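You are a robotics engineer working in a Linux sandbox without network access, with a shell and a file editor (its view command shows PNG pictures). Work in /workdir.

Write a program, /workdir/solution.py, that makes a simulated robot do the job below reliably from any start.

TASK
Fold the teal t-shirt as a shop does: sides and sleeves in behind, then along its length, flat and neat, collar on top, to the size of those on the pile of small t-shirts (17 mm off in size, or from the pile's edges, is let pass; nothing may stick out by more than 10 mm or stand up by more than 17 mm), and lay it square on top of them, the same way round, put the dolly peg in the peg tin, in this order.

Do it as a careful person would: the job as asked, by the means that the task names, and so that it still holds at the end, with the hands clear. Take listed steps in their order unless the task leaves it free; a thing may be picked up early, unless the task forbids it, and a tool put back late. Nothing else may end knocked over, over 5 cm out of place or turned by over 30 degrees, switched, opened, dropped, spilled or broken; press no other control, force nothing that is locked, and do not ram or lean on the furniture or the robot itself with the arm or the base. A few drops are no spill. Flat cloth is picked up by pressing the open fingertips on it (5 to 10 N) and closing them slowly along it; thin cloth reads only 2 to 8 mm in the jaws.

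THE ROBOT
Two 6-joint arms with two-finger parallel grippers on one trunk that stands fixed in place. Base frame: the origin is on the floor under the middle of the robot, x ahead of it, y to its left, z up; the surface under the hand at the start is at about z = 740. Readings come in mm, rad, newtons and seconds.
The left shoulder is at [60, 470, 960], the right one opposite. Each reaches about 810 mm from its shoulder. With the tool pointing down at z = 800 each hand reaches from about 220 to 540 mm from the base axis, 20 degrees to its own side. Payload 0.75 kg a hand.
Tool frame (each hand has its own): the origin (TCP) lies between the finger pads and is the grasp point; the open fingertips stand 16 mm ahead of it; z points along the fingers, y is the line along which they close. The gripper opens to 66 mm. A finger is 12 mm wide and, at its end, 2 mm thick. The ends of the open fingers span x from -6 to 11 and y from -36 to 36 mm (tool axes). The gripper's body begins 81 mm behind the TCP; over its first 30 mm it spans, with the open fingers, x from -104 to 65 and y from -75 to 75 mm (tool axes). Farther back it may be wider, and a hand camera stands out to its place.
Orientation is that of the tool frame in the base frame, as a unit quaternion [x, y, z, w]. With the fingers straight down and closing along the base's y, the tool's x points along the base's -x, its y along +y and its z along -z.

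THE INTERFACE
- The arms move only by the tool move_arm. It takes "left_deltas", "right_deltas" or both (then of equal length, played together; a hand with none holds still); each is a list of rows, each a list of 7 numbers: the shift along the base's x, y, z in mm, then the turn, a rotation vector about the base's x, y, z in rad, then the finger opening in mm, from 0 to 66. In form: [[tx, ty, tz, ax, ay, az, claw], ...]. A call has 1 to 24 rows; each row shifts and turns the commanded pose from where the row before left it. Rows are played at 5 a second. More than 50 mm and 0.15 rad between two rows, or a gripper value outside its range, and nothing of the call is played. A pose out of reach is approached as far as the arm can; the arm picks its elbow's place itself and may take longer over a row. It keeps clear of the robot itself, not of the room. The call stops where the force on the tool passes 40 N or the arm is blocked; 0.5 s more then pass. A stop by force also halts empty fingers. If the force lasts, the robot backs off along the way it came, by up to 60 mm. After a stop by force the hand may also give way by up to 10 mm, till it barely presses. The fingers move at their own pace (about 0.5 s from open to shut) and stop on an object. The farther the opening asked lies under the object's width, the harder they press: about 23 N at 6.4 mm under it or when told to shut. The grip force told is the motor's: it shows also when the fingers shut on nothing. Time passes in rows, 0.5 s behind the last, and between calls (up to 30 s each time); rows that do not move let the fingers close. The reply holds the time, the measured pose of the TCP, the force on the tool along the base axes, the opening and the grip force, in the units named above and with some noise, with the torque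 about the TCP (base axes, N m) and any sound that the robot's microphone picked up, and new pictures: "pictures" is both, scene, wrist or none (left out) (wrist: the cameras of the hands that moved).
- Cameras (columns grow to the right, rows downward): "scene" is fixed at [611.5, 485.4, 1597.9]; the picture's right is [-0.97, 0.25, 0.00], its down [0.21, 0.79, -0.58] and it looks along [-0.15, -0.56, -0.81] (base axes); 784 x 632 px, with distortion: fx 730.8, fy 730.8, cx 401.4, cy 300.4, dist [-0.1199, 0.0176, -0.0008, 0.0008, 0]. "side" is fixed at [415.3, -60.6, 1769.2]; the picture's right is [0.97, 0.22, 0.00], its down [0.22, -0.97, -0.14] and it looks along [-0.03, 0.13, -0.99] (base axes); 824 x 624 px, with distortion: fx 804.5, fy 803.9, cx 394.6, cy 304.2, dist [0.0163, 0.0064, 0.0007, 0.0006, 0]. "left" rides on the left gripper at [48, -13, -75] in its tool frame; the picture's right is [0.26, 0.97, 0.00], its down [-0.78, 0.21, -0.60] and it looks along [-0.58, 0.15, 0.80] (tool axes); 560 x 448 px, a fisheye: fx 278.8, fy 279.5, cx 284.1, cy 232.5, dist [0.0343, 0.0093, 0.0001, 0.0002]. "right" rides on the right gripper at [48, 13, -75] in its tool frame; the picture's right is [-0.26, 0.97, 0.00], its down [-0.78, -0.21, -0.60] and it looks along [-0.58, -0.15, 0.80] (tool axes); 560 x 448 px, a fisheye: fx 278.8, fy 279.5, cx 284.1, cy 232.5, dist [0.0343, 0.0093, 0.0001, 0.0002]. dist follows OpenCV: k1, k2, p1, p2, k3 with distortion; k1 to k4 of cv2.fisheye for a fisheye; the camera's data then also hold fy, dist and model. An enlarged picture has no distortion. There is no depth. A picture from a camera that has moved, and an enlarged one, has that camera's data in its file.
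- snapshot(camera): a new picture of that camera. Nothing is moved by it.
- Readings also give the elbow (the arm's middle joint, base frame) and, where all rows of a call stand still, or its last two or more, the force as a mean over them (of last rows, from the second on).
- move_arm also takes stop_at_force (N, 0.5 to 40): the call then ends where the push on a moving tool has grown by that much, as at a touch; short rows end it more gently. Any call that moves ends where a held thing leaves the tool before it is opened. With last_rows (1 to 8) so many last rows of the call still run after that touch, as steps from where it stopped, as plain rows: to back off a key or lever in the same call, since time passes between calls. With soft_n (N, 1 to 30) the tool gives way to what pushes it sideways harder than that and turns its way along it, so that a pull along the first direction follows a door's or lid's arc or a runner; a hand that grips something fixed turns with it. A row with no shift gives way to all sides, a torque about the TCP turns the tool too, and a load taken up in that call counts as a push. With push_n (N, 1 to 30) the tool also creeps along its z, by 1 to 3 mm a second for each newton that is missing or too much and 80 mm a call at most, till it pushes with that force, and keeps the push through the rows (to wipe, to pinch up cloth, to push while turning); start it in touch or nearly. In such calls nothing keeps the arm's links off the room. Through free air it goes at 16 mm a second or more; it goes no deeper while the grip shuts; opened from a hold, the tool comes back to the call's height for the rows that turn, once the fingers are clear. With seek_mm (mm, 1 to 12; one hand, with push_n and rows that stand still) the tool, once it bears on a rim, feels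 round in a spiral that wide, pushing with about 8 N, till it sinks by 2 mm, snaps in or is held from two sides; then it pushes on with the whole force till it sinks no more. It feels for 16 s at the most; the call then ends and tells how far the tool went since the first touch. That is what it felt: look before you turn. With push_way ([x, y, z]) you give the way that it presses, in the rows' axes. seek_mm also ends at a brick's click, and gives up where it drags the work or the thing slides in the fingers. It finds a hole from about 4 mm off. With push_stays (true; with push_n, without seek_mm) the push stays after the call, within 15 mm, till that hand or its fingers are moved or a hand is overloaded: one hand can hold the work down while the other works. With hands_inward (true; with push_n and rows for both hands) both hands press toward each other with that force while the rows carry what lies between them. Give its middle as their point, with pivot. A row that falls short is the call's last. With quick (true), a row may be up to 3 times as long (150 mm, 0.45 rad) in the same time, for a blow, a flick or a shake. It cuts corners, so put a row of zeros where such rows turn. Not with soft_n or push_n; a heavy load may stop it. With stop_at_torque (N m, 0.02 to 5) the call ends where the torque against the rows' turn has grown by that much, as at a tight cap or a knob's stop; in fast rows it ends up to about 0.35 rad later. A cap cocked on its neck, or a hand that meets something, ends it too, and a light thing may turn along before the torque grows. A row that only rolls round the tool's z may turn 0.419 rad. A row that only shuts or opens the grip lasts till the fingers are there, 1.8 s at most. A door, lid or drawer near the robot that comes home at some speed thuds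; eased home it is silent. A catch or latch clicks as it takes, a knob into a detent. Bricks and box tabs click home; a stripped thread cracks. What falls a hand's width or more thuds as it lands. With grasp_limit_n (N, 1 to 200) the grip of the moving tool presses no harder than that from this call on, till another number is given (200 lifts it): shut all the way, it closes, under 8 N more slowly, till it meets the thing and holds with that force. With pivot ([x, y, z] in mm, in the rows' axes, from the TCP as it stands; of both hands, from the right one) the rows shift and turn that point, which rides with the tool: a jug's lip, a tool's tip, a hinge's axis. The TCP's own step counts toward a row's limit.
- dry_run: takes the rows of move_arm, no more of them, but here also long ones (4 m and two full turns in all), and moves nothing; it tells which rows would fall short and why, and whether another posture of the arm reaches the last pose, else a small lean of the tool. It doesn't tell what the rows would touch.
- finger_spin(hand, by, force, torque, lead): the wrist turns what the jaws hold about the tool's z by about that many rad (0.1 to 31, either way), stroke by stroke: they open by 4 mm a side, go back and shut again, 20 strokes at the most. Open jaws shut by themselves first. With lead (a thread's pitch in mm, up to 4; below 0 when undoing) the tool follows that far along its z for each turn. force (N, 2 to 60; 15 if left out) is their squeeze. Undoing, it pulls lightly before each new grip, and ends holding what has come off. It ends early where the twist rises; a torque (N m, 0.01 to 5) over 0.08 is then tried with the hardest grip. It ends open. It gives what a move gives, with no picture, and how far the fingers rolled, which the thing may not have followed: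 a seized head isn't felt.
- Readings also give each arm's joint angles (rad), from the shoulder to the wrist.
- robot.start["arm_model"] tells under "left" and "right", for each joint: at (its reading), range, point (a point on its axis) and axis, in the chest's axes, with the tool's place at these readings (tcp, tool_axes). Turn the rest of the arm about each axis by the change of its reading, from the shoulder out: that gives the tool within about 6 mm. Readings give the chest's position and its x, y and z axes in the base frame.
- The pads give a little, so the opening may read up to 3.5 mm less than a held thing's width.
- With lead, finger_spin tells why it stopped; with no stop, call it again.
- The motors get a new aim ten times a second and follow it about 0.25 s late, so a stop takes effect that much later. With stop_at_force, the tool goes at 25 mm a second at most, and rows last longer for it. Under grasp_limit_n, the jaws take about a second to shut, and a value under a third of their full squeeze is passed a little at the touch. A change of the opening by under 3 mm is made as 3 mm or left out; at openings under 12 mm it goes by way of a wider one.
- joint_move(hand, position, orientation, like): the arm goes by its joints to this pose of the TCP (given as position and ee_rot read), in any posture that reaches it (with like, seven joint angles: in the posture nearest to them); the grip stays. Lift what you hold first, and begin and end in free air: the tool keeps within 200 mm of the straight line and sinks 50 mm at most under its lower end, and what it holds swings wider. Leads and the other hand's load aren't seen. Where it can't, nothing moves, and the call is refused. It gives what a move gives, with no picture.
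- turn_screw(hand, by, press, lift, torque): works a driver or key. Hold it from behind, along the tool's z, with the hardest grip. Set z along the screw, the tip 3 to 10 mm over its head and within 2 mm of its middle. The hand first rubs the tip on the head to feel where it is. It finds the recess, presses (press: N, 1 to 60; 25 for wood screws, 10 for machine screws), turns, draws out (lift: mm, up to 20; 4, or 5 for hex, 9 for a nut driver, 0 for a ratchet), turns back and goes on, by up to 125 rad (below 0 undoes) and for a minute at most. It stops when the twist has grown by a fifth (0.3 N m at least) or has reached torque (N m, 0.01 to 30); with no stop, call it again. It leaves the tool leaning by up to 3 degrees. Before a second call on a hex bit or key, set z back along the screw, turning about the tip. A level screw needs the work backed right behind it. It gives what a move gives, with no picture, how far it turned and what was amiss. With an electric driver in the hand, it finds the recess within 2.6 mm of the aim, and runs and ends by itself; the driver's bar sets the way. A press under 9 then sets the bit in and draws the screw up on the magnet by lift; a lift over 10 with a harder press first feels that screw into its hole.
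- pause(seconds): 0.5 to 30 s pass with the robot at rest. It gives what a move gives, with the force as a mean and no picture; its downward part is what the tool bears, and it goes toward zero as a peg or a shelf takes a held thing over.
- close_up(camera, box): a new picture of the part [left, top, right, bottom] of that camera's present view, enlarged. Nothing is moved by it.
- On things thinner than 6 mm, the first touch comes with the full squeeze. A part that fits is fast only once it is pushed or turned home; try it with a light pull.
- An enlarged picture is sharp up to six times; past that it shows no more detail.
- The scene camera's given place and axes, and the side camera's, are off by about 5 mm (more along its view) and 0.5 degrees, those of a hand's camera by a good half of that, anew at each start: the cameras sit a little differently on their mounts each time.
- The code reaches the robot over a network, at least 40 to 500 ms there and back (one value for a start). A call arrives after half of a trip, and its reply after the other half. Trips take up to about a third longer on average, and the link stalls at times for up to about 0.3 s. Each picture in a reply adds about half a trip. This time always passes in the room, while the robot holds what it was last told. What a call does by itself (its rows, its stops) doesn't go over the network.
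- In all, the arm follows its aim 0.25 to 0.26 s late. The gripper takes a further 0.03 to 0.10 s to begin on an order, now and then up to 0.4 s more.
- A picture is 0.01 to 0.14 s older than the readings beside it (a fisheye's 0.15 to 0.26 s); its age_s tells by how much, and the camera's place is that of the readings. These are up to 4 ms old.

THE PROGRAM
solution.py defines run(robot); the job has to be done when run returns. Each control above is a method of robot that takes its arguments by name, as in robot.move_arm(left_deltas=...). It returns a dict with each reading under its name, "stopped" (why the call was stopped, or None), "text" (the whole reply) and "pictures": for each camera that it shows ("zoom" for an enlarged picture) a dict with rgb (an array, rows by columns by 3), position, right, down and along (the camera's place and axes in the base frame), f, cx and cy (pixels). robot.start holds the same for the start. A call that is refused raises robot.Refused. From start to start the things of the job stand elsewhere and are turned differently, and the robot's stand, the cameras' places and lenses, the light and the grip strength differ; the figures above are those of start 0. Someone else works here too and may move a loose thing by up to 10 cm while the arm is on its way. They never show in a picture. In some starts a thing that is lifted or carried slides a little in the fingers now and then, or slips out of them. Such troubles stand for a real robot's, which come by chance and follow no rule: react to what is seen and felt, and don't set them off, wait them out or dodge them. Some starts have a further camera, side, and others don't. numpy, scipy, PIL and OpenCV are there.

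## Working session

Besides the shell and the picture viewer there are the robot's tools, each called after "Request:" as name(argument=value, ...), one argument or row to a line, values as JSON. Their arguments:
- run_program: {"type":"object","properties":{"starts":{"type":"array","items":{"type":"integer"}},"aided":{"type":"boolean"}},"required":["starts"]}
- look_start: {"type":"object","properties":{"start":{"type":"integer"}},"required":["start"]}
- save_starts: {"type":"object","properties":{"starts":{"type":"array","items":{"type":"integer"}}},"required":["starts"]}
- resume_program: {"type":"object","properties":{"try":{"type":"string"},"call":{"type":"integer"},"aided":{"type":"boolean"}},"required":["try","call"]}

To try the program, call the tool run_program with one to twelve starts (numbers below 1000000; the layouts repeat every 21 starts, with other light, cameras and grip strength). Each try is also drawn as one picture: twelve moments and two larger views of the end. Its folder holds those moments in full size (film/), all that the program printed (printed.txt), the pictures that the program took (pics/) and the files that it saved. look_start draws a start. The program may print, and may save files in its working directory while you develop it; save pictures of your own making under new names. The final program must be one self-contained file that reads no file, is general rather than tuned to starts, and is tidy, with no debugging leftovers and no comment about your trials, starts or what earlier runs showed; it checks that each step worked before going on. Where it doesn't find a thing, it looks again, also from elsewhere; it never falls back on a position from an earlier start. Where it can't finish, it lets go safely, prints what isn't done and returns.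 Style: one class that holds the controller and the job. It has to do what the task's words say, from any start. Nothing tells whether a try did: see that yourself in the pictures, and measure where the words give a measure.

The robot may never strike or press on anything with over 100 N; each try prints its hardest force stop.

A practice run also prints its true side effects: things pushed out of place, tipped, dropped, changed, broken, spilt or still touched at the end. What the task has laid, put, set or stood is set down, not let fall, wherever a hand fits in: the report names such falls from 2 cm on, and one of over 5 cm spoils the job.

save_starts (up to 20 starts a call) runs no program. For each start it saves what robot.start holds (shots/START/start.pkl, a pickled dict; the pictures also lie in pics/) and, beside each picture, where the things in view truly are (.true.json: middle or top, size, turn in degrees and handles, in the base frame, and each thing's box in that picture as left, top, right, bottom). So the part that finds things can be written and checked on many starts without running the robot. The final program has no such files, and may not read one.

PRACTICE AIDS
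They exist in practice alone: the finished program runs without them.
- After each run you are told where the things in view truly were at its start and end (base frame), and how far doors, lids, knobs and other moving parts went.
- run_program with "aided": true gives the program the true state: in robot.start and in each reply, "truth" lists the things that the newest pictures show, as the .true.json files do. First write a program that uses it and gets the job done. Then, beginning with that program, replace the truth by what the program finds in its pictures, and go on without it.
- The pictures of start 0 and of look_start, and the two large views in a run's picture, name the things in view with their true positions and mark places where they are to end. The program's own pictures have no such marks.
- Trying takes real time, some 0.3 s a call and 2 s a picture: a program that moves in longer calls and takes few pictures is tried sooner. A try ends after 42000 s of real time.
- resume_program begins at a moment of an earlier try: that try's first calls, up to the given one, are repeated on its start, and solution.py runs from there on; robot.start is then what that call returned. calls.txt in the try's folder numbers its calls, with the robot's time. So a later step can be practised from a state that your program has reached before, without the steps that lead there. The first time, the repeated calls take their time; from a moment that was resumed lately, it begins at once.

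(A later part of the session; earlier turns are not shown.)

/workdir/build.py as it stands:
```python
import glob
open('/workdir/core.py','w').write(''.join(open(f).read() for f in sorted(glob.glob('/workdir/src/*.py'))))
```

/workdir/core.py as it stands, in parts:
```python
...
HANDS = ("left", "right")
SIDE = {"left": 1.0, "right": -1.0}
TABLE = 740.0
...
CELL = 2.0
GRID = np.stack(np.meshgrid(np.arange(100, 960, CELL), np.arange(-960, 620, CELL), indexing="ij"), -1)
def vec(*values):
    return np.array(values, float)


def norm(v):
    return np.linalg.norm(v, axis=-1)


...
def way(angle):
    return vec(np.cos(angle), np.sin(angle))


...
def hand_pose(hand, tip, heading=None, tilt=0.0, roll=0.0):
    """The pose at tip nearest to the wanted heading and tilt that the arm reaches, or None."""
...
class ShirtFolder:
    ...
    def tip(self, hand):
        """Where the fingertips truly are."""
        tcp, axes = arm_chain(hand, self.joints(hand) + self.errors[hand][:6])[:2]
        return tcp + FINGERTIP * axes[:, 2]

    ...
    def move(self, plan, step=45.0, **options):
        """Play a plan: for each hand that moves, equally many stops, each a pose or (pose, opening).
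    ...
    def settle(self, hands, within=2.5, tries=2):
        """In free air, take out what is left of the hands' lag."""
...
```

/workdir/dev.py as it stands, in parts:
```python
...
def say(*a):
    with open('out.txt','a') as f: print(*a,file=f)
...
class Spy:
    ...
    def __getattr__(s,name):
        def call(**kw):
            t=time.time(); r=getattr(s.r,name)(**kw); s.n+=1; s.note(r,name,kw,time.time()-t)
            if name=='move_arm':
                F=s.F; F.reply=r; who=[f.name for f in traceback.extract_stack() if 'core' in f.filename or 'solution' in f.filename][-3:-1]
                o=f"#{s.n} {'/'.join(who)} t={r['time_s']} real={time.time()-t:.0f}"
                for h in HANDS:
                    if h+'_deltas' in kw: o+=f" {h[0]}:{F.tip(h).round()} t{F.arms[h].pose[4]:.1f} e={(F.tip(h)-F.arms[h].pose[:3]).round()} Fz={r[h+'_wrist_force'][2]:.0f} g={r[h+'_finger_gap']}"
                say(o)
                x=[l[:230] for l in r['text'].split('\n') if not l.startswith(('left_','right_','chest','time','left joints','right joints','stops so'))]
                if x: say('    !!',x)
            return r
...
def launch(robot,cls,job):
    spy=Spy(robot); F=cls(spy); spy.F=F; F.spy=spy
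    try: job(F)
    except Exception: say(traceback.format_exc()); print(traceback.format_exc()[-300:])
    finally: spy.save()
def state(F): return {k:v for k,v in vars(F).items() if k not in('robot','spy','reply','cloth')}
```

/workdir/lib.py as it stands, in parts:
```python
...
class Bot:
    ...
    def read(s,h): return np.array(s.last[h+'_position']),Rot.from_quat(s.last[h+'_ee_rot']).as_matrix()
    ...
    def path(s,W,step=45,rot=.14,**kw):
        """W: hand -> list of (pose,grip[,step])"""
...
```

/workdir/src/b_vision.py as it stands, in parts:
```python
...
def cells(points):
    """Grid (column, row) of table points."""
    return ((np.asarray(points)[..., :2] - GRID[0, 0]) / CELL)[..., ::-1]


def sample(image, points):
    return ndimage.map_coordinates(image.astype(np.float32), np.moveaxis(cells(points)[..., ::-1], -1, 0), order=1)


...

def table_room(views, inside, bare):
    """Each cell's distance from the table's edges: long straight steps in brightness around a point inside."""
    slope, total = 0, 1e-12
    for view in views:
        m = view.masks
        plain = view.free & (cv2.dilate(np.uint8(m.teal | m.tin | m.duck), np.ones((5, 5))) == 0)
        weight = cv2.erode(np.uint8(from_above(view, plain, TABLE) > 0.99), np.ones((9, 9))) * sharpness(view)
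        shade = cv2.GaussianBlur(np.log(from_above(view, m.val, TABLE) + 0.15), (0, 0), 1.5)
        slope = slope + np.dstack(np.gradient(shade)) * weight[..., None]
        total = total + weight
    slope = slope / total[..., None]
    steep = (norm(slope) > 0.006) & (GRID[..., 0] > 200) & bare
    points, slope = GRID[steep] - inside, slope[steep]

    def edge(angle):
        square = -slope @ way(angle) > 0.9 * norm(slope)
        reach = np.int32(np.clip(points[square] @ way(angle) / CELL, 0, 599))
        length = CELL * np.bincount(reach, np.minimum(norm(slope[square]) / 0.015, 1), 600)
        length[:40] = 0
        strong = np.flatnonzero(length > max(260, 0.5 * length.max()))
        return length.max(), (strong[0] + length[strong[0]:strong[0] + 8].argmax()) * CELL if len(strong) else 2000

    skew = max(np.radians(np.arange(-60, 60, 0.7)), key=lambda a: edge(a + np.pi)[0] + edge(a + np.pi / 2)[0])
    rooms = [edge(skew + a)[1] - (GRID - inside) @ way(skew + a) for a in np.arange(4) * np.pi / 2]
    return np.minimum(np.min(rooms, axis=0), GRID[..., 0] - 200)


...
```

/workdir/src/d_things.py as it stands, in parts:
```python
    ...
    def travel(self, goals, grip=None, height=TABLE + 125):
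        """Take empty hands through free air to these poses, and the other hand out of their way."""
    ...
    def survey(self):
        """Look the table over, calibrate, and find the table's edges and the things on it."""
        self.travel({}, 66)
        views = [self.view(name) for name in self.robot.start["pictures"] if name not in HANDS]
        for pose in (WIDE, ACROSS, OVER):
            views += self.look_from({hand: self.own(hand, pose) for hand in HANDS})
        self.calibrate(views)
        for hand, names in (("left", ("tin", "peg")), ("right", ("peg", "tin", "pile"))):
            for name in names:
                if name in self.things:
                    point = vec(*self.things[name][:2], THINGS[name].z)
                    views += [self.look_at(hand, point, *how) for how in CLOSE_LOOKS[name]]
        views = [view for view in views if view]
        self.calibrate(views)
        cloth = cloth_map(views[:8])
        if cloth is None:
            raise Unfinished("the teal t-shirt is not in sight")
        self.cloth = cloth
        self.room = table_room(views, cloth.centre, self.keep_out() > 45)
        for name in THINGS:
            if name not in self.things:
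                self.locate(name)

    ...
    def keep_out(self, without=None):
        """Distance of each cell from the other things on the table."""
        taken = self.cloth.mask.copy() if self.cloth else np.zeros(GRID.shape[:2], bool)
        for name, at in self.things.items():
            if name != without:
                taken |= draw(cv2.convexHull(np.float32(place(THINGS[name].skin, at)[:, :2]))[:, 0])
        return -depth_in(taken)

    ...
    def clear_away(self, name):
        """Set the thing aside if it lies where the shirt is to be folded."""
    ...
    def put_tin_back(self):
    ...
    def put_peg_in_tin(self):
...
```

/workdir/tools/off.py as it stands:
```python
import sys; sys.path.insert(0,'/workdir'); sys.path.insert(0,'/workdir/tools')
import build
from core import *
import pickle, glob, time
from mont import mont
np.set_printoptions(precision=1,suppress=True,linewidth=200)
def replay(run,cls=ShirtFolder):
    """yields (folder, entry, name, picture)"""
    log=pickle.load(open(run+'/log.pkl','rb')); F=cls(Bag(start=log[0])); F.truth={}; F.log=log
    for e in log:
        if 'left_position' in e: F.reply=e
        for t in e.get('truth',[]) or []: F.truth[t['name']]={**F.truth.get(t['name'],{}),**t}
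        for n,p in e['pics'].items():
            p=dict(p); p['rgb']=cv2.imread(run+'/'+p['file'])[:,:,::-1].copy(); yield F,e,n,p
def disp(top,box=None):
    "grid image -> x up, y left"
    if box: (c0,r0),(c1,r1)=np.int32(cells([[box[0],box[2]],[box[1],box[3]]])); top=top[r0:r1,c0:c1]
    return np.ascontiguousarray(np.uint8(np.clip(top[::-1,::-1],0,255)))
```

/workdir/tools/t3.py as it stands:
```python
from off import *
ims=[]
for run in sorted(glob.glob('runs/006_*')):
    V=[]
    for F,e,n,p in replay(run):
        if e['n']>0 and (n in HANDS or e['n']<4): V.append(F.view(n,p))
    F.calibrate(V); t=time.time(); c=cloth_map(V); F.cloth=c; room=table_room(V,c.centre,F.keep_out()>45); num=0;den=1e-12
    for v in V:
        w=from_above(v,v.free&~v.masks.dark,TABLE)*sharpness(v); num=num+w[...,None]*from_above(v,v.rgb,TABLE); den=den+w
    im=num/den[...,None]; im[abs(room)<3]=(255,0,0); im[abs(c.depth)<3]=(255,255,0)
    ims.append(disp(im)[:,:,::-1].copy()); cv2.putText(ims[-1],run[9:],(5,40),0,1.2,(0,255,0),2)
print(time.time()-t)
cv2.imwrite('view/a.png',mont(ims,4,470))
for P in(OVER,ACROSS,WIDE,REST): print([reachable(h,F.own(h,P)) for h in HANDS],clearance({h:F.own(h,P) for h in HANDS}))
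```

View /workdir/view/a.png

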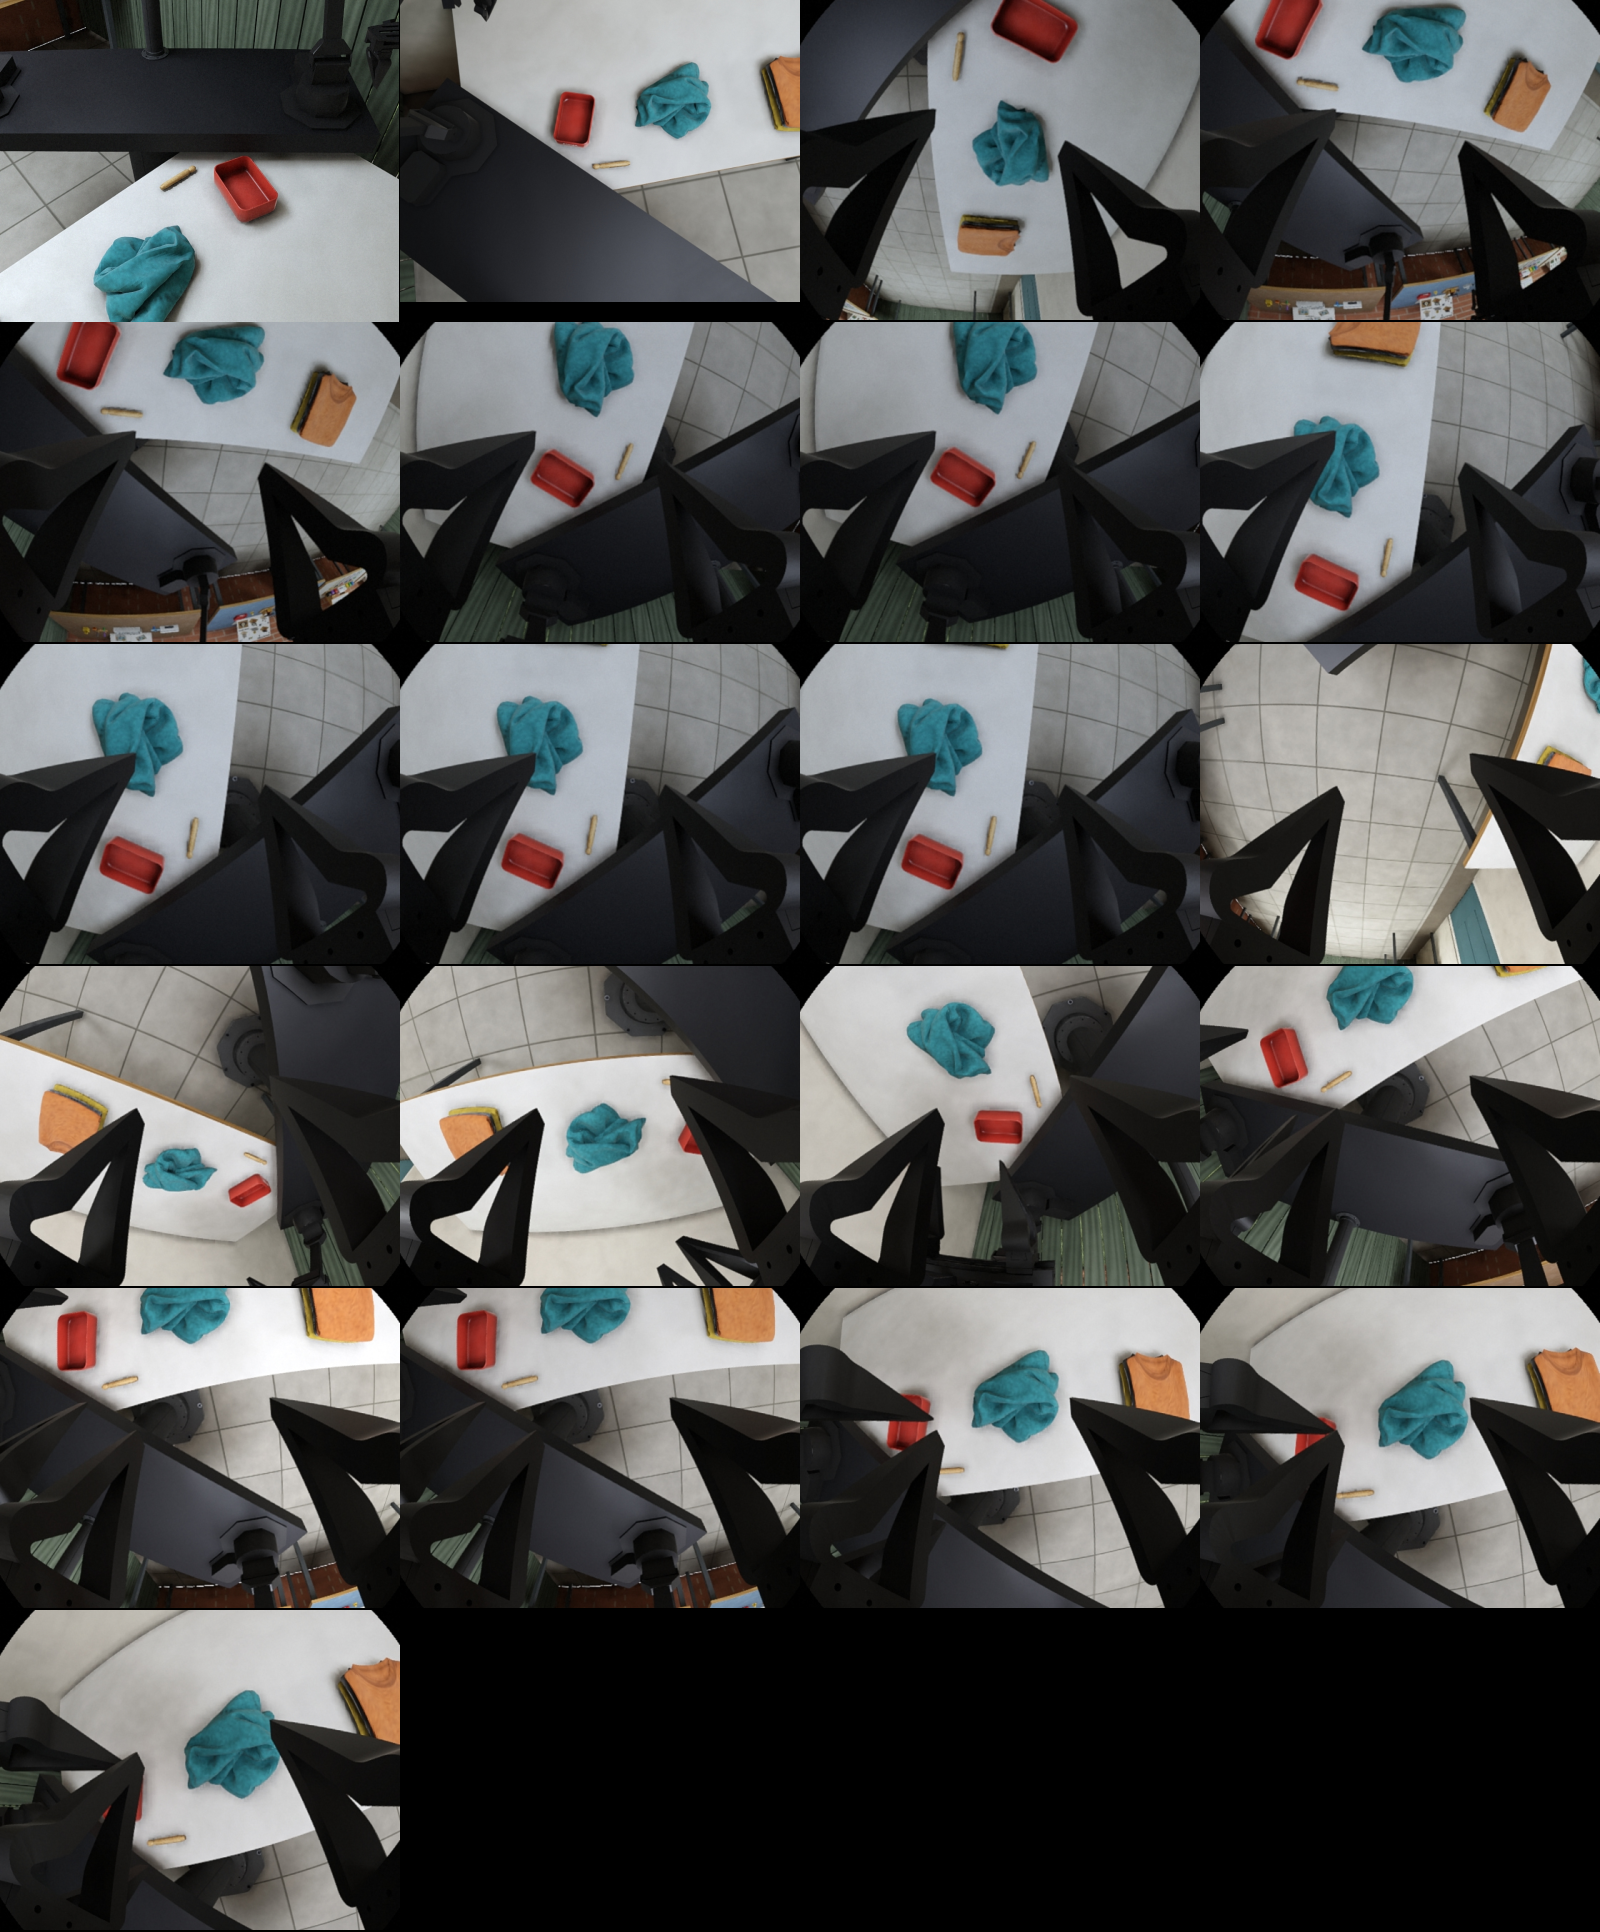

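```bash
cd /workdir && python - <<'E'
s=open('src/b_vision.py').read()
s=s.replace('''def table_room(views, inside, bare):
    """Each cell's distance from the table's edges: long straight steps in brightness around a point inside."""''','''def table_room(views, used):
    """Each cell's distance from the table's edges: long straight steps in brightness around the used cells."""
    inside = GRID[used].mean(0)''')
s=s.replace("steep = (norm(slope) > 0.006) & (GRID[..., 0] > 200) & bare","steep = (norm(slope) > 0.006) & (GRID[..., 0] > 200)")
s=s.replace("        length[:40] = 0\n","        length[:int(((GRID[used] - inside) @ way(angle)).max() / CELL) - 10] = 0\n")
open('src/b_vision.py','w').write(s)
s=open('src/d_things.py').read()
s=s.replace("table_room(views, cloth.centre, self.keep_out() > 45)","table_room(views, self.keep_out() < 0)")
open('src/d_things.py','w').write(s)
s=open('tools/t3.py').read()
s=s.replace("table_room(V,c.centre,F.keep_out()>45)","table_room(V,F.keep_out()<0)")
open('tools/t3.py','w').write(s)
E
rm -f view/a.png; python tools/t3.py
cat > solution.py <<'E'
import sys; sys.path.insert(0,'/workdir')
from dev import *
def tr(F,n):
    t=F.spy.truth.get(n,{}); return {k:t[k] for k in t if k in('middle','top','turn','turn_deg','yaw')}
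def job(F):
    F.survey()
    say('things',F.things,{n:tr(F,n) for n in F.spy.truth})
    pickle.dump(state(F),open('state.pkl','wb'))
    for n in('tin','peg'): F.clear_away(n); say('cleared',n,F.things)
    # press test
    for hand in HANDS:
        free=np.minimum(F.keep_out(),F.room)
        for p in ([330,150],[620,200]):
            p=vec(*p)*(1,SIDE[hand])
            if sample(free,p[None])[0]<70: continue
            P=hand_pose(hand,vec(*p,TABLE),None,0.45)
            if P is None: continue
            F.travel({hand:P+vec(0,0,30,0,0,0)},30); F.settle([hand])
            for dz in(30,8,0,-5,-10,-15,-22):
                F.move({hand:[P+vec(0,0,dz,0,0,0)]},step=12); r=F.robot.pause(seconds=0.6); F.reply=r
                say('PRESS',hand,p,round(P[4],2),dz,(F.tip(hand)-P[:3]).round(1),r[hand+'_wrist_force'])
    F.put_tin_back(); F.put_peg_in_tin(); F.travel({}); print('done')
def run(robot): launch(robot,ShirtFolder,job)
E
python build.py
```

```text
4.2901694774627686
[np.True_, np.True_] 99.08273480161645
[np.True_, np.True_] 339.9598256176292
[np.True_, np.True_] 892.1250873734742
[np.True_, np.True_] 768.0
```

View /workdir/view/a.png

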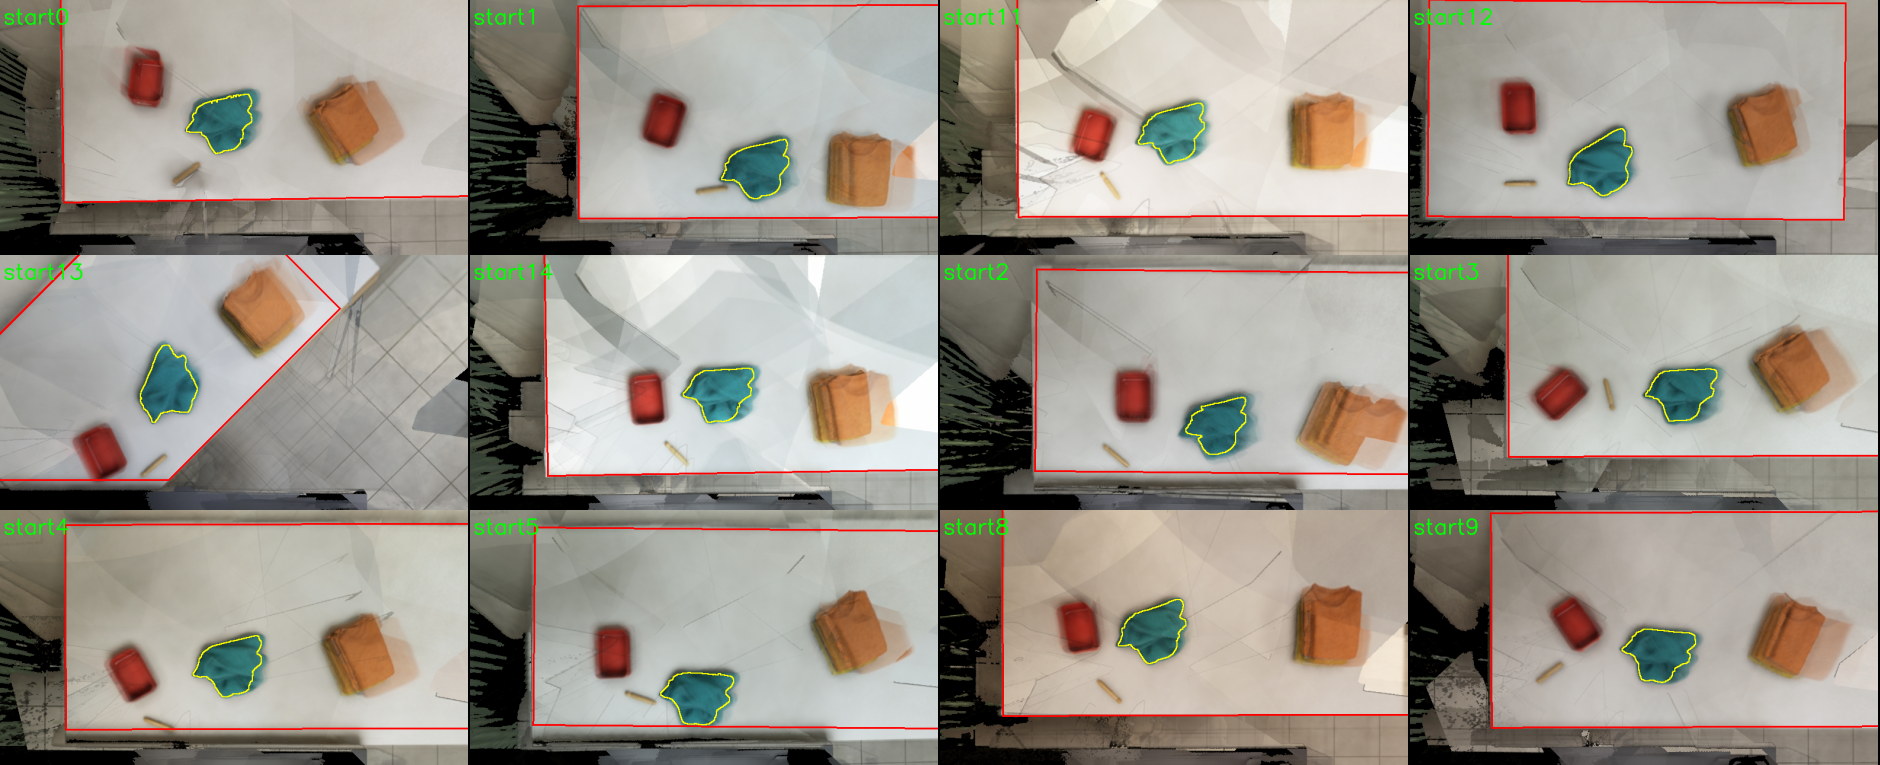

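Request:
run_program(
  starts=[0,1,2,3,5,13],
  aided=true,
)

```text
start 0: the program ran to its end; ended at 0 s after 1 calls; force stops 0; side effects: none; picture: runs/012_start0/film.png
truly, at the start (base frame, mm): teal t-shirt middle [537.0, -149.0, 766.0], its own corners (two of the hem, then the upper outer ends) [[555.0, -156.0, 741.0], [524.0, -97.0, 741.0], [503.0, -60.0, 745.0], [600.0, -225.0, 741.0]], the middle of its top edge [542.0, -34.0, 741.0], 24% lying open; dolly peg middle [365.0, -16.0, 747.0], turned -144.0 degrees; peg tin top [659.0, 114.0, 744.0], turned -96.0 degrees; peg tin middle [659.0, 114.0, 765.0], turned -96.0 degrees
truly, at the end (base frame, mm): teal t-shirt middle [537.0, -149.0, 766.0], its own corners (two of the hem, then the upper outer ends) [[555.0, -156.0, 741.0], [524.0, -97.0, 741.0], [503.0, -60.0, 745.0], [600.0, -225.0, 741.0]], the middle of its top edge [542.0, -34.0, 741.0], 24% lying open; dolly peg middle [365.0, -16.0, 747.0], turned -144.0 degrees; peg tin top [659.0, 114.0, 744.0], turned -96.0 degrees; peg tin middle [659.0, 114.0, 765.0], turned -96.0 degrees
,kw,time.time()-t)
                     ~~~~~~~~~~~~~~~~~^^^^^^
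           ~~~~~~~~~~~~^^
Refused: 66.1 is not a number from 0 to 66

start 1: the program ran to its end; ended at 89 s after 56 calls; force stops 0; side effects: none; picture: runs/012_start1/film.png
truly, at the start (base frame, mm): teal t-shirt middle [397.0, -360.0, 766.0], its own corners (two of the hem, then the upper outer ends) [[414.0, -366.0, 741.0], [379.0, -309.0, 741.0], [357.0, -274.0, 745.0], [464.0, -432.0, 741.0]], the middle of its top edge [394.0, -245.0, 741.0], 24% lying open; dolly peg middle [321.0, -199.0, 747.0], turned -173.0 degrees; peg tin top [542.0, -46.0, 744.0], turned -109.0 degrees; peg tin middle [542.0, -46.0, 765.0], turned -109.0 degrees; folded orange t-shirt middle [374.0, -682.0, 792.0], turned -95.0 degrees; folded grey t-shirt middle [385.0, -688.0, 771.0], turned -94.0 degrees; folded yellow t-shirt middle [379.0, -684.0, 750.0], turned -96.0 degrees
truly, at the end (base frame, mm): teal t-shirt middle [397.0, -360.0, 766.0], its own corners (two of the hem, then the upper outer ends) [[414.0, -366.0, 741.0], [379.0, -309.0, 741.0], [357.0, -274.0, 745.0], [464.0, -432.0, 741.0]], the middle of its top edge [394.0, -245.0, 741.0], 24% lying open; dolly peg middle [321.0, -199.0, 747.0], turned -173.0 degrees; peg tin top [542.0, -46.0, 744.0], turned -109.0 degrees; folded orange t-shirt middle [374.0, -682.0, 792.0], turned -95.0 degrees

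  File "solution.py", line 6, in job
    F.survey()
    ~~~~~~~~^^
  File "/workdir/core.py", line 634, in survey
    self.locate(name)
    ~~~~~~~~~~~^^^^^^
  File "/workdir/core.py", line 662, in locate
    raise Unfinished(f"the {name} cannot be found")
core.Unfinished: the pile cannot be found

start 2: the program ran to its end; ended at 87 s after 56 calls; force stops 0; side effects: none; picture: runs/012_start2/film.png
truly, at the start (base frame, mm): teal t-shirt middle [391.0, -325.0, 766.0], its own corners (two of the hem, then the upper outer ends) [[408.0, -332.0, 741.0], [376.0, -274.0, 741.0], [355.0, -237.0, 745.0], [455.0, -401.0, 741.0]], the middle of its top edge [393.0, -210.0, 741.0], 24% lying open; dolly peg middle [284.0, 20.0, 747.0], turned 141.0 degrees; peg tin top [471.0, -41.0, 744.0], turned -91.0 degrees; peg tin middle [471.0, -41.0, 765.0], turned -91.0 degrees; folded orange t-shirt middle [381.0, -717.0, 792.0], turned -117.0 degrees; folded grey t-shirt middle [387.0, -719.0, 771.0], turned -116.0 degrees; folded yellow t-shirt middle [384.0, -712.0, 750.0], turned -118.0 degrees
truly, at the end (base frame, mm): teal t-shirt middle [391.0, -325.0, 766.0], its own corners (two of the hem, then the upper outer ends) [[408.0, -332.0, 741.0], [376.0, -274.0, 741.0], [355.0, -237.0, 745.0], [455.0, -401.0, 741.0]], the middle of its top edge [393.0, -210.0, 741.0], 24% lying open; dolly peg middle [284.0, 20.0, 747.0], turned 141.0 degrees; peg tin top [471.0, -41.0, 744.0], turned -91.0 degrees

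  File "solution.py", line 6, in job
    F.survey()
    ~~~~~~~~^^
  File "/workdir/core.py", line 634, in survey
    self.locate(name)
    ~~~~~~~~~~~^^^^^^
  File "/workdir/core.py", line 662, in locate
    raise Unfinished(f"the {name} cannot be found")
core.Unfinished: the pile cannot be found

start 3: the program ran to its end; ended at 176 s after 91 calls; force stops 0; side effects: none; picture: runs/012_start3/film.png
truly, at the start (base frame, mm): teal t-shirt middle [487.0, -306.0, 766.0], its own corners (two of the hem, then the upper outer ends) [[503.0, -316.0, 741.0], [483.0, -252.0, 741.0], [469.0, -212.0, 745.0], [536.0, -392.0, 741.0]], the middle of its top edge [512.0, -193.0, 741.0], 24% lying open; dolly peg middle [481.0, -50.0, 747.0], turned -76.0 degrees; peg tin top [475.0, 106.0, 744.0], turned 43.0 degrees; peg tin middle [475.0, 106.0, 765.0], turned 43.0 degrees
truly, at the end (base frame, mm): teal t-shirt middle [487.0, -306.0, 766.0], its own corners (two of the hem, then the upper outer ends) [[503.0, -316.0, 741.0], [483.0, -252.0, 741.0], [469.0, -212.0, 745.0], [536.0, -392.0, 741.0]], the middle of its top edge [512.0, -193.0, 741.0], 24% lying open; dolly peg middle [481.0, -50.0, 747.0], turned -76.0 degrees; peg tin top [457.0, 671.0, 4.0], turned 93.0 degrees
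F.things)
                           ~~~~~~~~~~~~^^^
  File "/workdir/core.py", line 771, in clear_away
    self.locate(name, hand)
    ~~~~~~~~~~~^^^^^^^^^^^^
  File "/workdir/core.py", line 662, in locate
    raise Unfinished(f"the {name} cannot be found")
core.Unfinished: the tin cannot be found

start 5: the program ran to its end; ended at 225 s after 164 calls; force stops 5, the hardest at 51 N; side effects: none; picture: runs/012_start5/film.png
truly, at the start (base frame, mm): teal t-shirt middle [335.0, -171.0, 766.0], its own corners (two of the hem, then the upper outer ends) [[350.0, -182.0, 741.0], [334.0, -117.0, 741.0], [324.0, -76.0, 745.0], [377.0, -260.0, 741.0]], the middle of its top edge [368.0, -60.0, 741.0], 24% lying open; dolly peg middle [325.0, 33.0, 747.0], turned 161.0 degrees; peg tin top [470.0, 115.0, 744.0], turned -88.0 degrees; peg tin middle [470.0, 115.0, 765.0], turned -88.0 degrees
truly, at the end (base frame, mm): teal t-shirt middle [335.0, -171.0, 766.0], its own corners (two of the hem, then the upper outer ends) [[350.0, -182.0, 741.0], [334.0, -117.0, 741.0], [324.0, -76.0, 745.0], [377.0, -260.0, 741.0]], the middle of its top edge [368.0, -60.0, 741.0], 24% lying open; dolly peg middle [474.0, 119.0, 751.0], turned -88.0 degrees; peg tin top [474.0, 118.0, 744.0], turned -89.0 degrees; folded orange t-shirt middle [518.0, -666.0, 792.0], turned -69.0 degrees; folded grey t-shirt middle [529.0, -667.0, 771.0], turned -68.0 degrees
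done

start 13: the program ran to its end; ended at 98 s after 55 calls; force stops 0; side effects: none; picture: runs/012_start13/film.png
truly, at the start (base frame, mm): teal t-shirt middle [513.0, 48.0, 766.0], its own corners (two of the hem, then the upper outer ends) [[530.0, 58.0, 741.0], [464.0, 67.0, 741.0], [422.0, 72.0, 745.0], [612.0, 54.0, 741.0]], the middle of its top edge [423.0, 119.0, 741.0], 24% lying open; dolly peg middle [243.0, 97.0, 747.0], turned -139.0 degrees; peg tin top [290.0, 256.0, 744.0], turned -64.0 degrees; peg tin middle [290.0, 256.0, 765.0], turned -64.0 degrees
truly, at the end (base frame, mm): teal t-shirt middle [513.0, 48.0, 766.0], its own corners (two of the hem, then the upper outer ends) [[530.0, 58.0, 741.0], [464.0, 67.0, 741.0], [422.0, 72.0, 745.0], [612.0, 54.0, 741.0]], the middle of its top edge [423.0, 119.0, 741.0], 24% lying open; dolly peg middle [243.0, 97.0, 747.0], turned -139.0 degrees; peg tin top [290.0, 256.0, 744.0], turned -64.0 degrees

  File "solution.py", line 6, in job
    F.survey()
    ~~~~~~~~^^
  File "/workdir/core.py", line 634, in survey
    self.locate(name)
    ~~~~~~~~~~~^^^^^^
  File "/workdir/core.py", line 662, in locate
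    raise Unfinished(f"the {name} cannot be found")
core.Unfinished: the pile cannot be found
```

```bash
cd /workdir && cut -c1-260 runs/012_start5/out.txt | head -120
```

```text
#1 survey/travel t=2.8 real=2 l:[ 301.  471. 1079.] t0.0 e=[ 1.  1. -1.] Fz=-5 g=65.9 r:[ 300. -469. 1077.] t0.0 e=[-0.  1. -3.] Fz=4 g=65.9
#4 look_from/travel t=6.9 real=2 l:[ 401.  556. 1210.] t0.2 e=[ 1. -0.  0.] Fz=-10 g=65.9 r:[ 401. -556. 1207.] t0.2 e=[ 1. -0. -3.] Fz=-9 g=65.9
#7 look_from/travel t=9.6 real=2 l:[ 461.  211. 1159.] t0.4 e=[ 1. -4. -1.] Fz=-7 g=65.9 r:[ 460. -215. 1159.] t0.4 e=[ 0. -0. -1.] Fz=-7 g=65.9
#10 look_from/travel t=13.3 real=3 l:[ 419.  199. 1155.] t0.1 e=[41. 14.  5.] Fz=-9 g=65.9 r:[ 418. -199. 1152.] t0.1 e=[ 40. -14.   2.] Fz=-9 g=65.9
#11 look_from/travel t=16.7 real=2 l:[ 379.  185. 1150.] t0.1 e=[1. 0. 0.] Fz=-0 g=65.9 r:[ 379. -184. 1147.] t0.1 e=[ 1.  1. -3.] Fz=-8 g=65.9
#14 look_from/travel t=20.5 real=2 l:[ 413.  157. 1070.] t0.1 e=[-36.  29.  76.] Fz=5 g=65.9 r:[ 338. -327. 1112.] t0.0 e=[ 38. 143.  32.] Fz=6 g=65.9
#15 look_from/travel t=23.6 real=2 l:[449. 128. 991.] t0.1 e=[-0.  0. -3.] Fz=-3 g=65.9 r:[ 300. -469. 1077.] t0.0 e=[ 0.  1. -3.] Fz=5 g=65.9
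#17 look_from/travel t=25.6 real=1 l:[300.  30. 943.] t0.1 e=[-1. -1. -3.] Fz=-1 g=65.9
#19 look_from/travel t=28.1 real=2 l:[315.  39. 854.] t0.1 e=[-0.  1. -2.] Fz=3 g=65.9
#21 look_from/travel t=32.3 real=3 l:[ 301.  469. 1080.] t0.0 e=[ 1. -1.  0.] Fz=-5 g=65.9 r:[328.   8. 942.] t0.1 e=[-1. -2. -4.] Fz=-4 g=65.9
#23 look_from/travel t=34.8 real=2 r:[315.  16. 853.] t0.1 e=[-1. -3. -4.] Fz=4 g=65.9
#25 look_from/travel t=36.6 real=1 r:[417.  37. 975.] t0.4 e=[ 1. -2. -2.] Fz=-4 g=65.9
#27 look_from/travel t=42.9 real=4 l:[ 341.  328. 1116.] t0.1 e=[-37. 143. -34.] Fz=-6 g=65.9 r:[ 396.  -75. 1060.] t0.1 e=[ 18. 110. -90.] Fz=4 g=65.9
#28 look_from/travel t=46.0 real=3 l:[ 380.  186. 1150.] t0.1 e=[ 2.  1. -0.] Fz=-10 g=65.9 r:[ 378. -185. 1149.] t0.1 e=[ 0.  0. -1.] Fz=-4 g=65.9
#31 look_from/travel t=49.7 real=2 l:[ 391.  376. 1181.] t0.2 e=[  -9. -180.  -29.] Fz=7 g=65.9 r:[ 391. -378. 1177.] t0.2 e=[ -9. 178. -33.] Fz=5 g=65.9
#32 look_from/travel t=52.8 real=3 l:[ 401.  555. 1210.] t0.2 e=[ 1. -1.  0.] Fz=-10 g=65.9 r:[ 400. -557. 1206.] t0.2 e=[-0. -1. -4.] Fz=-10 g=65.9
#35 look_from/travel t=57.5 real=3 r:[ 478. -623. 1130.] t0.2 e=[ 2. -0. -3.] Fz=-8 g=65.9
things {'tin': array([472.8, 114.3,   0. ]), 'peg': array([326.9,  31.7,   1.2]), 'pile': array([ 506.1, -665.6,    3.4])} {'teal t-shirt': {}, 'dolly peg': {'yaw': 161.0}, 'peg tin': {'top': [470.0, 115.0, 744.0], 'yaw': -88.0}, 'folded orange t-shirt': {'yaw
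#37 look_from/travel t=61.6 real=3 l:[456. 134. 994.] t0.1 e=[1. 5. 0.] Fz=-4 g=65.9
#39 take/travel t=64.0 real=2 l:[470. 164. 813.] t0.0 e=[-2.  1. -0.] Fz=3 g=35.9
#40 clear_away/take t=65.2 real=1 l:[471. 163. 767.] t0.0 e=[-1. -0. -1.] Fz=3 g=35.9
#41 clear_away/take t=66.1 real=1 l:[471. 163. 767.] t0.0 e=[-0. -0. -1.] Fz=6 g=2.3
#42 clear_away/bring t=69.1 real=4 l:[752. 365. 779.] t0.6 e=[-0. -0. -1.] Fz=1 g=2.5
#43 clear_away/bring t=69.8 real=1 l:[756. 365. 778.] t0.6 e=[ 4.  0. 10.] Fz=8 g=2.3
#44 bring/settle t=70.6 real=1 l:[757. 366. 777.] t0.6 e=[5. 1. 9.] Fz=9 g=2.3
#45 clear_away/bring t=71.5 real=1 l:[751. 367. 762.] t0.6 e=[-1.  2. -6.] Fz=3 g=15.3
#46 clear_away/bring t=72.9 real=1 l:[749. 367. 831.] t0.6 e=[-3.  1. -7.] Fz=-5 g=15.3
#47 look_from/travel t=74.6 real=1 l:[658. 338. 961.] t0.5 e=[ -4.  -1. -11.] Fz=0 g=65.5
cleared tin {'tin': array([753.2, 316.8,   0.2]), 'peg': array([326.9,  31.7,   1.2]), 'pile': array([ 506.1, -665.6,    3.4])}
#49 look_from/travel t=78.1 real=2 l:[318.  44. 849.] t0.1 e=[-3.  3. -7.] Fz=3 g=65.5
#51 take/travel t=80.7 real=2 l:[324.  33. 781.] t0.0 e=[-4.  3. -6.] Fz=2 g=35.7
#52 take/settle t=81.4 real=1 l:[326.  29. 784.] t0.0 e=[-1. -0. -3.] Fz=-4 g=35.7
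#53 take/settle t=82.2 real=1 l:[329.  29. 787.] t0.0 e=[ 1. -0.  0.] Fz=-4 g=35.7
#54 clear_away/take t=83.3 real=1 l:[327.  32. 743.] t0.0 e=[-0.  2.  1.] Fz=2 g=35.7
#55 clear_away/take t=84.3 real=1 l:[327.  32. 742.] t0.0 e=[-1.  2.  0.] Fz=9 g=13.7
#56 clear_away/bring t=88.2 real=5 l:[463. 347. 757.] t0.0 e=[2. 1. 3.] Fz=-0 g=13.7
#57 clear_away/bring t=89.0 real=1 l:[464. 347. 745.] t0.0 e=[3. 1. 3.] Fz=3 g=13.7
#58 bring/settle t=89.8 real=1 l:[460. 346. 742.] t0.0 e=[-1.  0. -0.] Fz=4 g=13.7
#59 clear_away/bring t=90.7 real=1 l:[459. 346. 740.] t0.0 e=[-2. -0. -2.] Fz=2 g=26.7
#60 clear_away/bring t=91.8 real=1 l:[460. 347. 813.] t0.0 e=[-2.  1.  1.] Fz=-6 g=26.7
#61 look_from/travel t=93.6 real=2 l:[450. 351. 855.] t0.1 e=[-2.  0. -1.] Fz=3 g=65.5
#63 look_from/travel t=97.9 real=3 l:[ 415.  269. 1008.] t0.1 e=[  37.   84. -142.] Fz=-5 g=65.5 r:[ 426. -404. 1138.] t0.1 e=[  48. -219.  -12.] Fz=5 g=65.9
#64 look_from/travel t=102.1 real=3 l:[ 376.  186. 1149.] t0.1 e=[-2.  1. -1.] Fz=-10 g=65.5 r:[ 377. -185. 1147.] t0.1 e=[-1. -0. -3.] Fz=-10 g=65.9
#67 look_from/travel t=105.7 real=2 l:[ 414.  267. 1005.] t0.1 e=[-38. -77. 149.] Fz=3 g=65.5 r:[ 339. -328. 1111.] t0.0 e=[ 39. 142.  31.] Fz=6 g=65.9
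#68 look_from/travel t=109.1 real=3 l:[451. 347. 855.] t0.1 e=[-2.  3. -1.] Fz=4 g=65.5 r:[ 299. -470. 1077.] t0.0 e=[-1. -0. -3.] Fz=4 g=65.9
cleared peg {'tin': array([753.2, 316.8,   0.2]), 'peg': array([461.4, 347.3,   0. ]), 'pile': array([ 506.1, -665.6,    3.4])}
#70 job/travel t=112.5 real=3 l:[326. 151. 770.] t0.2 e=[-4.  1.  0.] Fz=4 g=29.6
#71 job/settle t=113.3 real=1 l:[329. 151. 767.] t0.2 e=[-1.  1. -3.] Fz=4 g=29.6
#72 job/settle t=114.1 real=1 l:[330. 151. 768.] t0.2 e=[ 0.  1. -2.] Fz=-5 g=29.6
#73 run/job t=114.8 real=1 l:[331. 151. 768.] t0.2 e=[ 1.  1. -2.] Fz=-4 g=29.6
PRESS left [330. 150.] 0.25 30 [ 0.6  0.9 28.1] [-1.8, 1.4, -4.1]
#75 run/job t=116.9 real=1 l:[332. 149. 750.] t0.2 e=[ 2. -1.  2.] Fz=4 g=29.6
PRESS left [330. 150.] 0.25 8 [ 1.5 -1.1  9.4] [0.2, -2.0, 4.3]
#77 run/job t=118.8 real=1 l:[331. 149. 744.] t0.2 e=[ 1. -1.  4.] Fz=14 g=29.6
PRESS left [330. 150.] 0.25 0 [ 1.3 -0.5  3.9] [-3.6, 4.2, 14.2]
#79 run/job t=120.7 real=1 l:[331. 149. 744.] t0.2 e=[ 1. -1.  9.] Fz=26 g=29.4
PRESS left [330. 150.] 0.25 -5 [ 1.3 -0.9  3.9] [-8.8, 10.5, 26.5]
#81 run/job t=122.8 real=1 l:[331. 149. 744.] t0.2 e=[ 1. -1. 14.] Fz=7 g=29.6
    !! ['stopped in row 1 (left hand): the force on the tool passed its limit at 40 N (the readings are from after the stop); the commanded pose is now the measured one']
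PRESS left [330. 150.] 0.25 -10 [ 1.4 -0.6  3.9] [-2.8, 2.6, 7.5]
#83 run/job t=125.1 real=1 l:[331. 149. 744.] t0.2 e=[ 1. -1. 19.] Fz=3 g=29.4
    !! ['stopped in row 2 (left hand): the force on the tool passed its limit at 51 N (the readings are from after the stop); the commanded pose is now the measured one']
PRESS left [330. 150.] 0.25 -15 [ 1.3 -0.8  4.2] [2.3, -0.4, 3.5]
#85 run/job t=127.5 real=1 l:[332. 148. 744.] t0.2 e=[ 2. -2. 26.] Fz=5 g=29.4
    !! ['stopped in row 3 (left hand): the force on the tool passed its limit at 51 N (the readings are from after the stop); the commanded pose is now the measured one']
PRESS left [330. 150.] 0.25 -22 [ 2.4 -2.1  4.1] [-0.7, 2.8, 6.2]
#87 job/travel t=132.0 real=2 l:[621. 198. 775.] t0.5 e=[ 1. -2.  5.] Fz=3 g=29.6
#88 job/settle t=132.8 real=1 l:[619. 201. 767.] t0.5 e=[-1.  1. -3.] Fz=3 g=29.6
#89 job/settle t=133.5 real=1 l:[623. 198. 773.] t0.5 e=[ 3. -2.  3.] Fz=1 g=29.6
#90 run/job t=134.3 real=0 l:[624. 198. 773.] t0.5 e=[ 4. -2.  3.] Fz=0 g=29.6
PRESS left [620. 200.] 0.45 30 [ 3.9 -1.9 33.3] [-9.6, 2.5, 1.3]
#92 run/job t=136.4 real=1 l:[625. 197. 753.] t0.5 e=[ 5. -3.  5.] Fz=4 g=29.6
PRESS left [620. 200.] 0.45 8 [ 4.7 -3.2 12. ] [-5.7, 2.8, 3.5]
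#94 run/job t=138.3 real=1 l:[624. 197. 744.] t0.5 e=[ 4. -3.  4.] Fz=5 g=29.6
PRESS left [620. 200.] 0.45 0 [ 4.2 -2.8  4.1] [-11.5, 4.4, 5.3]
#96 run/job t=140.3 real=1 l:[626. 196. 744.] t0.5 e=[ 6. -4.  9.] Fz=12 g=29.6
PRESS left [620. 200.] 0.45 -5 [ 6.1 -3.6  4.3] [-15.3, 6.1, 8.9]
#98 run/job t=142.2 real=1 l:[627. 196. 744.] t0.5 e=[ 7. -4. 14.] Fz=14 g=29.6
PRESS left [620. 200.] 0.45 -10 [ 7.  -3.8  4.2] [-12.2, 6.0, 12.8]
#100 run/job t=144.0 real=1 l:[628. 196. 744.] t0.5 e=[ 8. -4. 19.] Fz=20 g=29.4
PRESS left [620. 200.] 0.45 -15 [ 7.6 -4.2  4. ] [-21.0, 10.1, 20.1]
#102 run/job t=146.2 real=1 l:[628. 196. 744.] t0.5 e=[ 8. -4. 26.] Fz=4 g=29.6
    !! ['stopped in row 1 (left hand): the force on the tool passed its limit at 40 N (the readings are from after the stop); the commanded pose is now the measured one']
PRESS left [620. 200.] 0.45 -22 [ 8.4 -4.5  4.3] [-6.4, 2.9, 2.8]
#104 job/travel t=151.5 real=3 l:[ 305.  468. 1096.] t0.0 e=[ 5. -2. 16.] Fz=-4 g=29.6 r:[ 619. -200.  764.] t0.5 e=[-1.  0. -6.] Fz=3 g=30.0
#105 job/settle t=152.3 real=1 r:[ 621. -199.  772.] t0.5 e=[1. 1. 2.] Fz=-4 g=30.0
#106 job/settle t=153.1 real=1 r:[ 620. -198.  771.] t0.5 e=[0. 2. 1.] Fz=-4 g=30.0
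#107 run/job t=153.8 real=1 r:[ 620. -198.  771.] t0.5 e=[0. 2. 1.] Fz=-4 g=30.0
PRESS right [ 620. -200.] 0.45 30 [ 0.1  2.1 31.3] [12.9, 6.5, -4.0]
#109 run/job t=155.9 real=1 r:[ 619. -199.  746.] t0.5 e=[-1.  1. -2.] Fz=5 g=30.0
PRESS right [ 620. -200.] 0.45 8 [-1.2  0.9  6.5] [-4.7, -1.7, 5.9]
#111 run/job t=157.8 real=1 r:[ 621. -199.  746.] t0.5 e=[1. 1. 6.] Fz=16 g=29.8
PRESS right [ 620. -200.] 0.45 0 [1.1 1.5 6.2] [-21.9, -8.8, 14.4]
#113 run/job t=159.9 real=1 r:[ 623. -198.  746.] t0.5 e=[ 3.  2. 11.] Fz=18 g=29.8
PRESS right [ 620. -200.] 0.45 -5 [2.7 1.9 6.1] [-18.8, -9.2, 18.1]
#115 run/job t=161.8 real=1 r:[ 625. -197.  746.] t0.5 e=[ 5.  3. 16.] Fz=23 g=29.8
PRESS right [ 620. -200.] 0.45 -10 [5.1 2.8 6. ] [-26.5, -10.9, 22.7]
#117 run/job t=164.0 real=1 r:[ 625. -197.  746.] t0.5 e=[ 5.  3. 21.] Fz=5 g=29.8
    !! ['stopped in row 1 (right hand): the force on the tool passed its limit at 40 N (the readings are from after the stop); the commanded pose is now the measured one']
PRESS right [ 620. -200.] 0.45 -15 [5.  2.9 6.5] [-4.0, -2.2, 3.8]
#119 run/job t=166.3 real=1 r:[ 629. -195.  746.] t0.5 e=[ 9.  5. 28.] Fz=20 g=29.8
PRESS right [ 620. -200.] 0.45 -22 [9.2 4.7 6.5] [-4.3, -1.7, 19.0]
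#121 look_from/travel t=171.4 real=3 l:[671. 335. 987.] t0.4 e=[ 5. -1. 11.] Fz=-6 g=65.5 r:[ 306. -469. 1094.] t0.0 e=[ 6.  1. 14.] Fz=-5 g=65.9
#123 look_from/travel t=173.1 real=1 l:[664. 336. 979.] t0.5 e=[ 5. -2.  7.] Fz=3 g=65.5
#125 take/travel t=175.5 real=2 l:[750. 364. 820.] t0.6 e=[ 4. -2.  7.] Fz=3 g=35.7
#126 take/settle t=176.3 real=1 l:[753. 363. 826.] t0.6 e=[ 7. -2. 13.] Fz=-3 g=35.7
#127 take/settle t=177.1 real=1 l:[748. 364. 817.] t0.6 e=[ 2. -1.  4.] Fz=-4 g=35.7
#128 put_tin_back/take t=178.4 real=1 l:[745. 365. 770.] t0.6 e=[-1.  0.  2.] Fz=3 g=35.7
#129 put_tin_back/take t=179.4 real=1 l:[746. 366. 769.] t0.6 e=[-1.  1.  1.] Fz=3 g=2.3
#130 put_tin_back/bring t=182.1 real=3 l:[461. 172. 782.] t0.6 e=[-10.   8.   2.] Fz=-7 g=2.3
#131 bring/settle t=182.9 real=1 l:[467. 166. 782.] t0.6 e=[-4.  3.  2.] Fz=9 g=2.3
#132 put_tin_back/bring t=183.7 real=1 l:[471. 162. 782.] t0.6 e=[ 0. -2. 14.] Fz=22 g=2.5
#133 bring/settle t=184.5 real=1 l:[474. 159. 781.] t0.6 e=[ 3. -5. 13.] Fz=27 g=2.5
#134 put_tin_back/bring t=185.4 real=1 l:[467. 165. 755.] t0.6 e=[ -4.   2. -13.] Fz=4 g=15.5
#135 put_tin_back/bring t=186.6 real=1 l:[468. 169. 821.] t0.6 e=[ -3.   5. -17.] Fz=-6 g=15.5
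#136 look_from/travel t=189.2 real=2 l:[465. 131. 974.] t0.1 e=[  9.   2. -20.] Fz=-4 g=65.9
#138 look_from/travel t=190.4 real=1 l:[467. 133. 974.] t0.1 e=[  8.   1. -20.] Fz=-3 g=65.9
#141 look_from/travel t=192.7 real=2 l:[447. 356. 843.] t0.1 e=[ -4.   5. -13.] Fz=4 g=65.9
#143 look_from/travel t=195.9 real=2 l:[421. 269. 992.] t0.1 e=[  43.   84. -158.] Fz=-5 g=65.9 r:[ 345. -325. 1129.] t0.1 e=[ -33. -140.  -21.] Fz=-6 g=65.9
#144 look_from/travel t=199.1 real=3 l:[ 393.  177. 1134.] t0.1 e=[ 15.  -8. -16.] Fz=-10 g=65.9 r:[ 385. -183. 1162.] t0.1 e=[ 7.  2. 12.] Fz=-12 g=65.9
```

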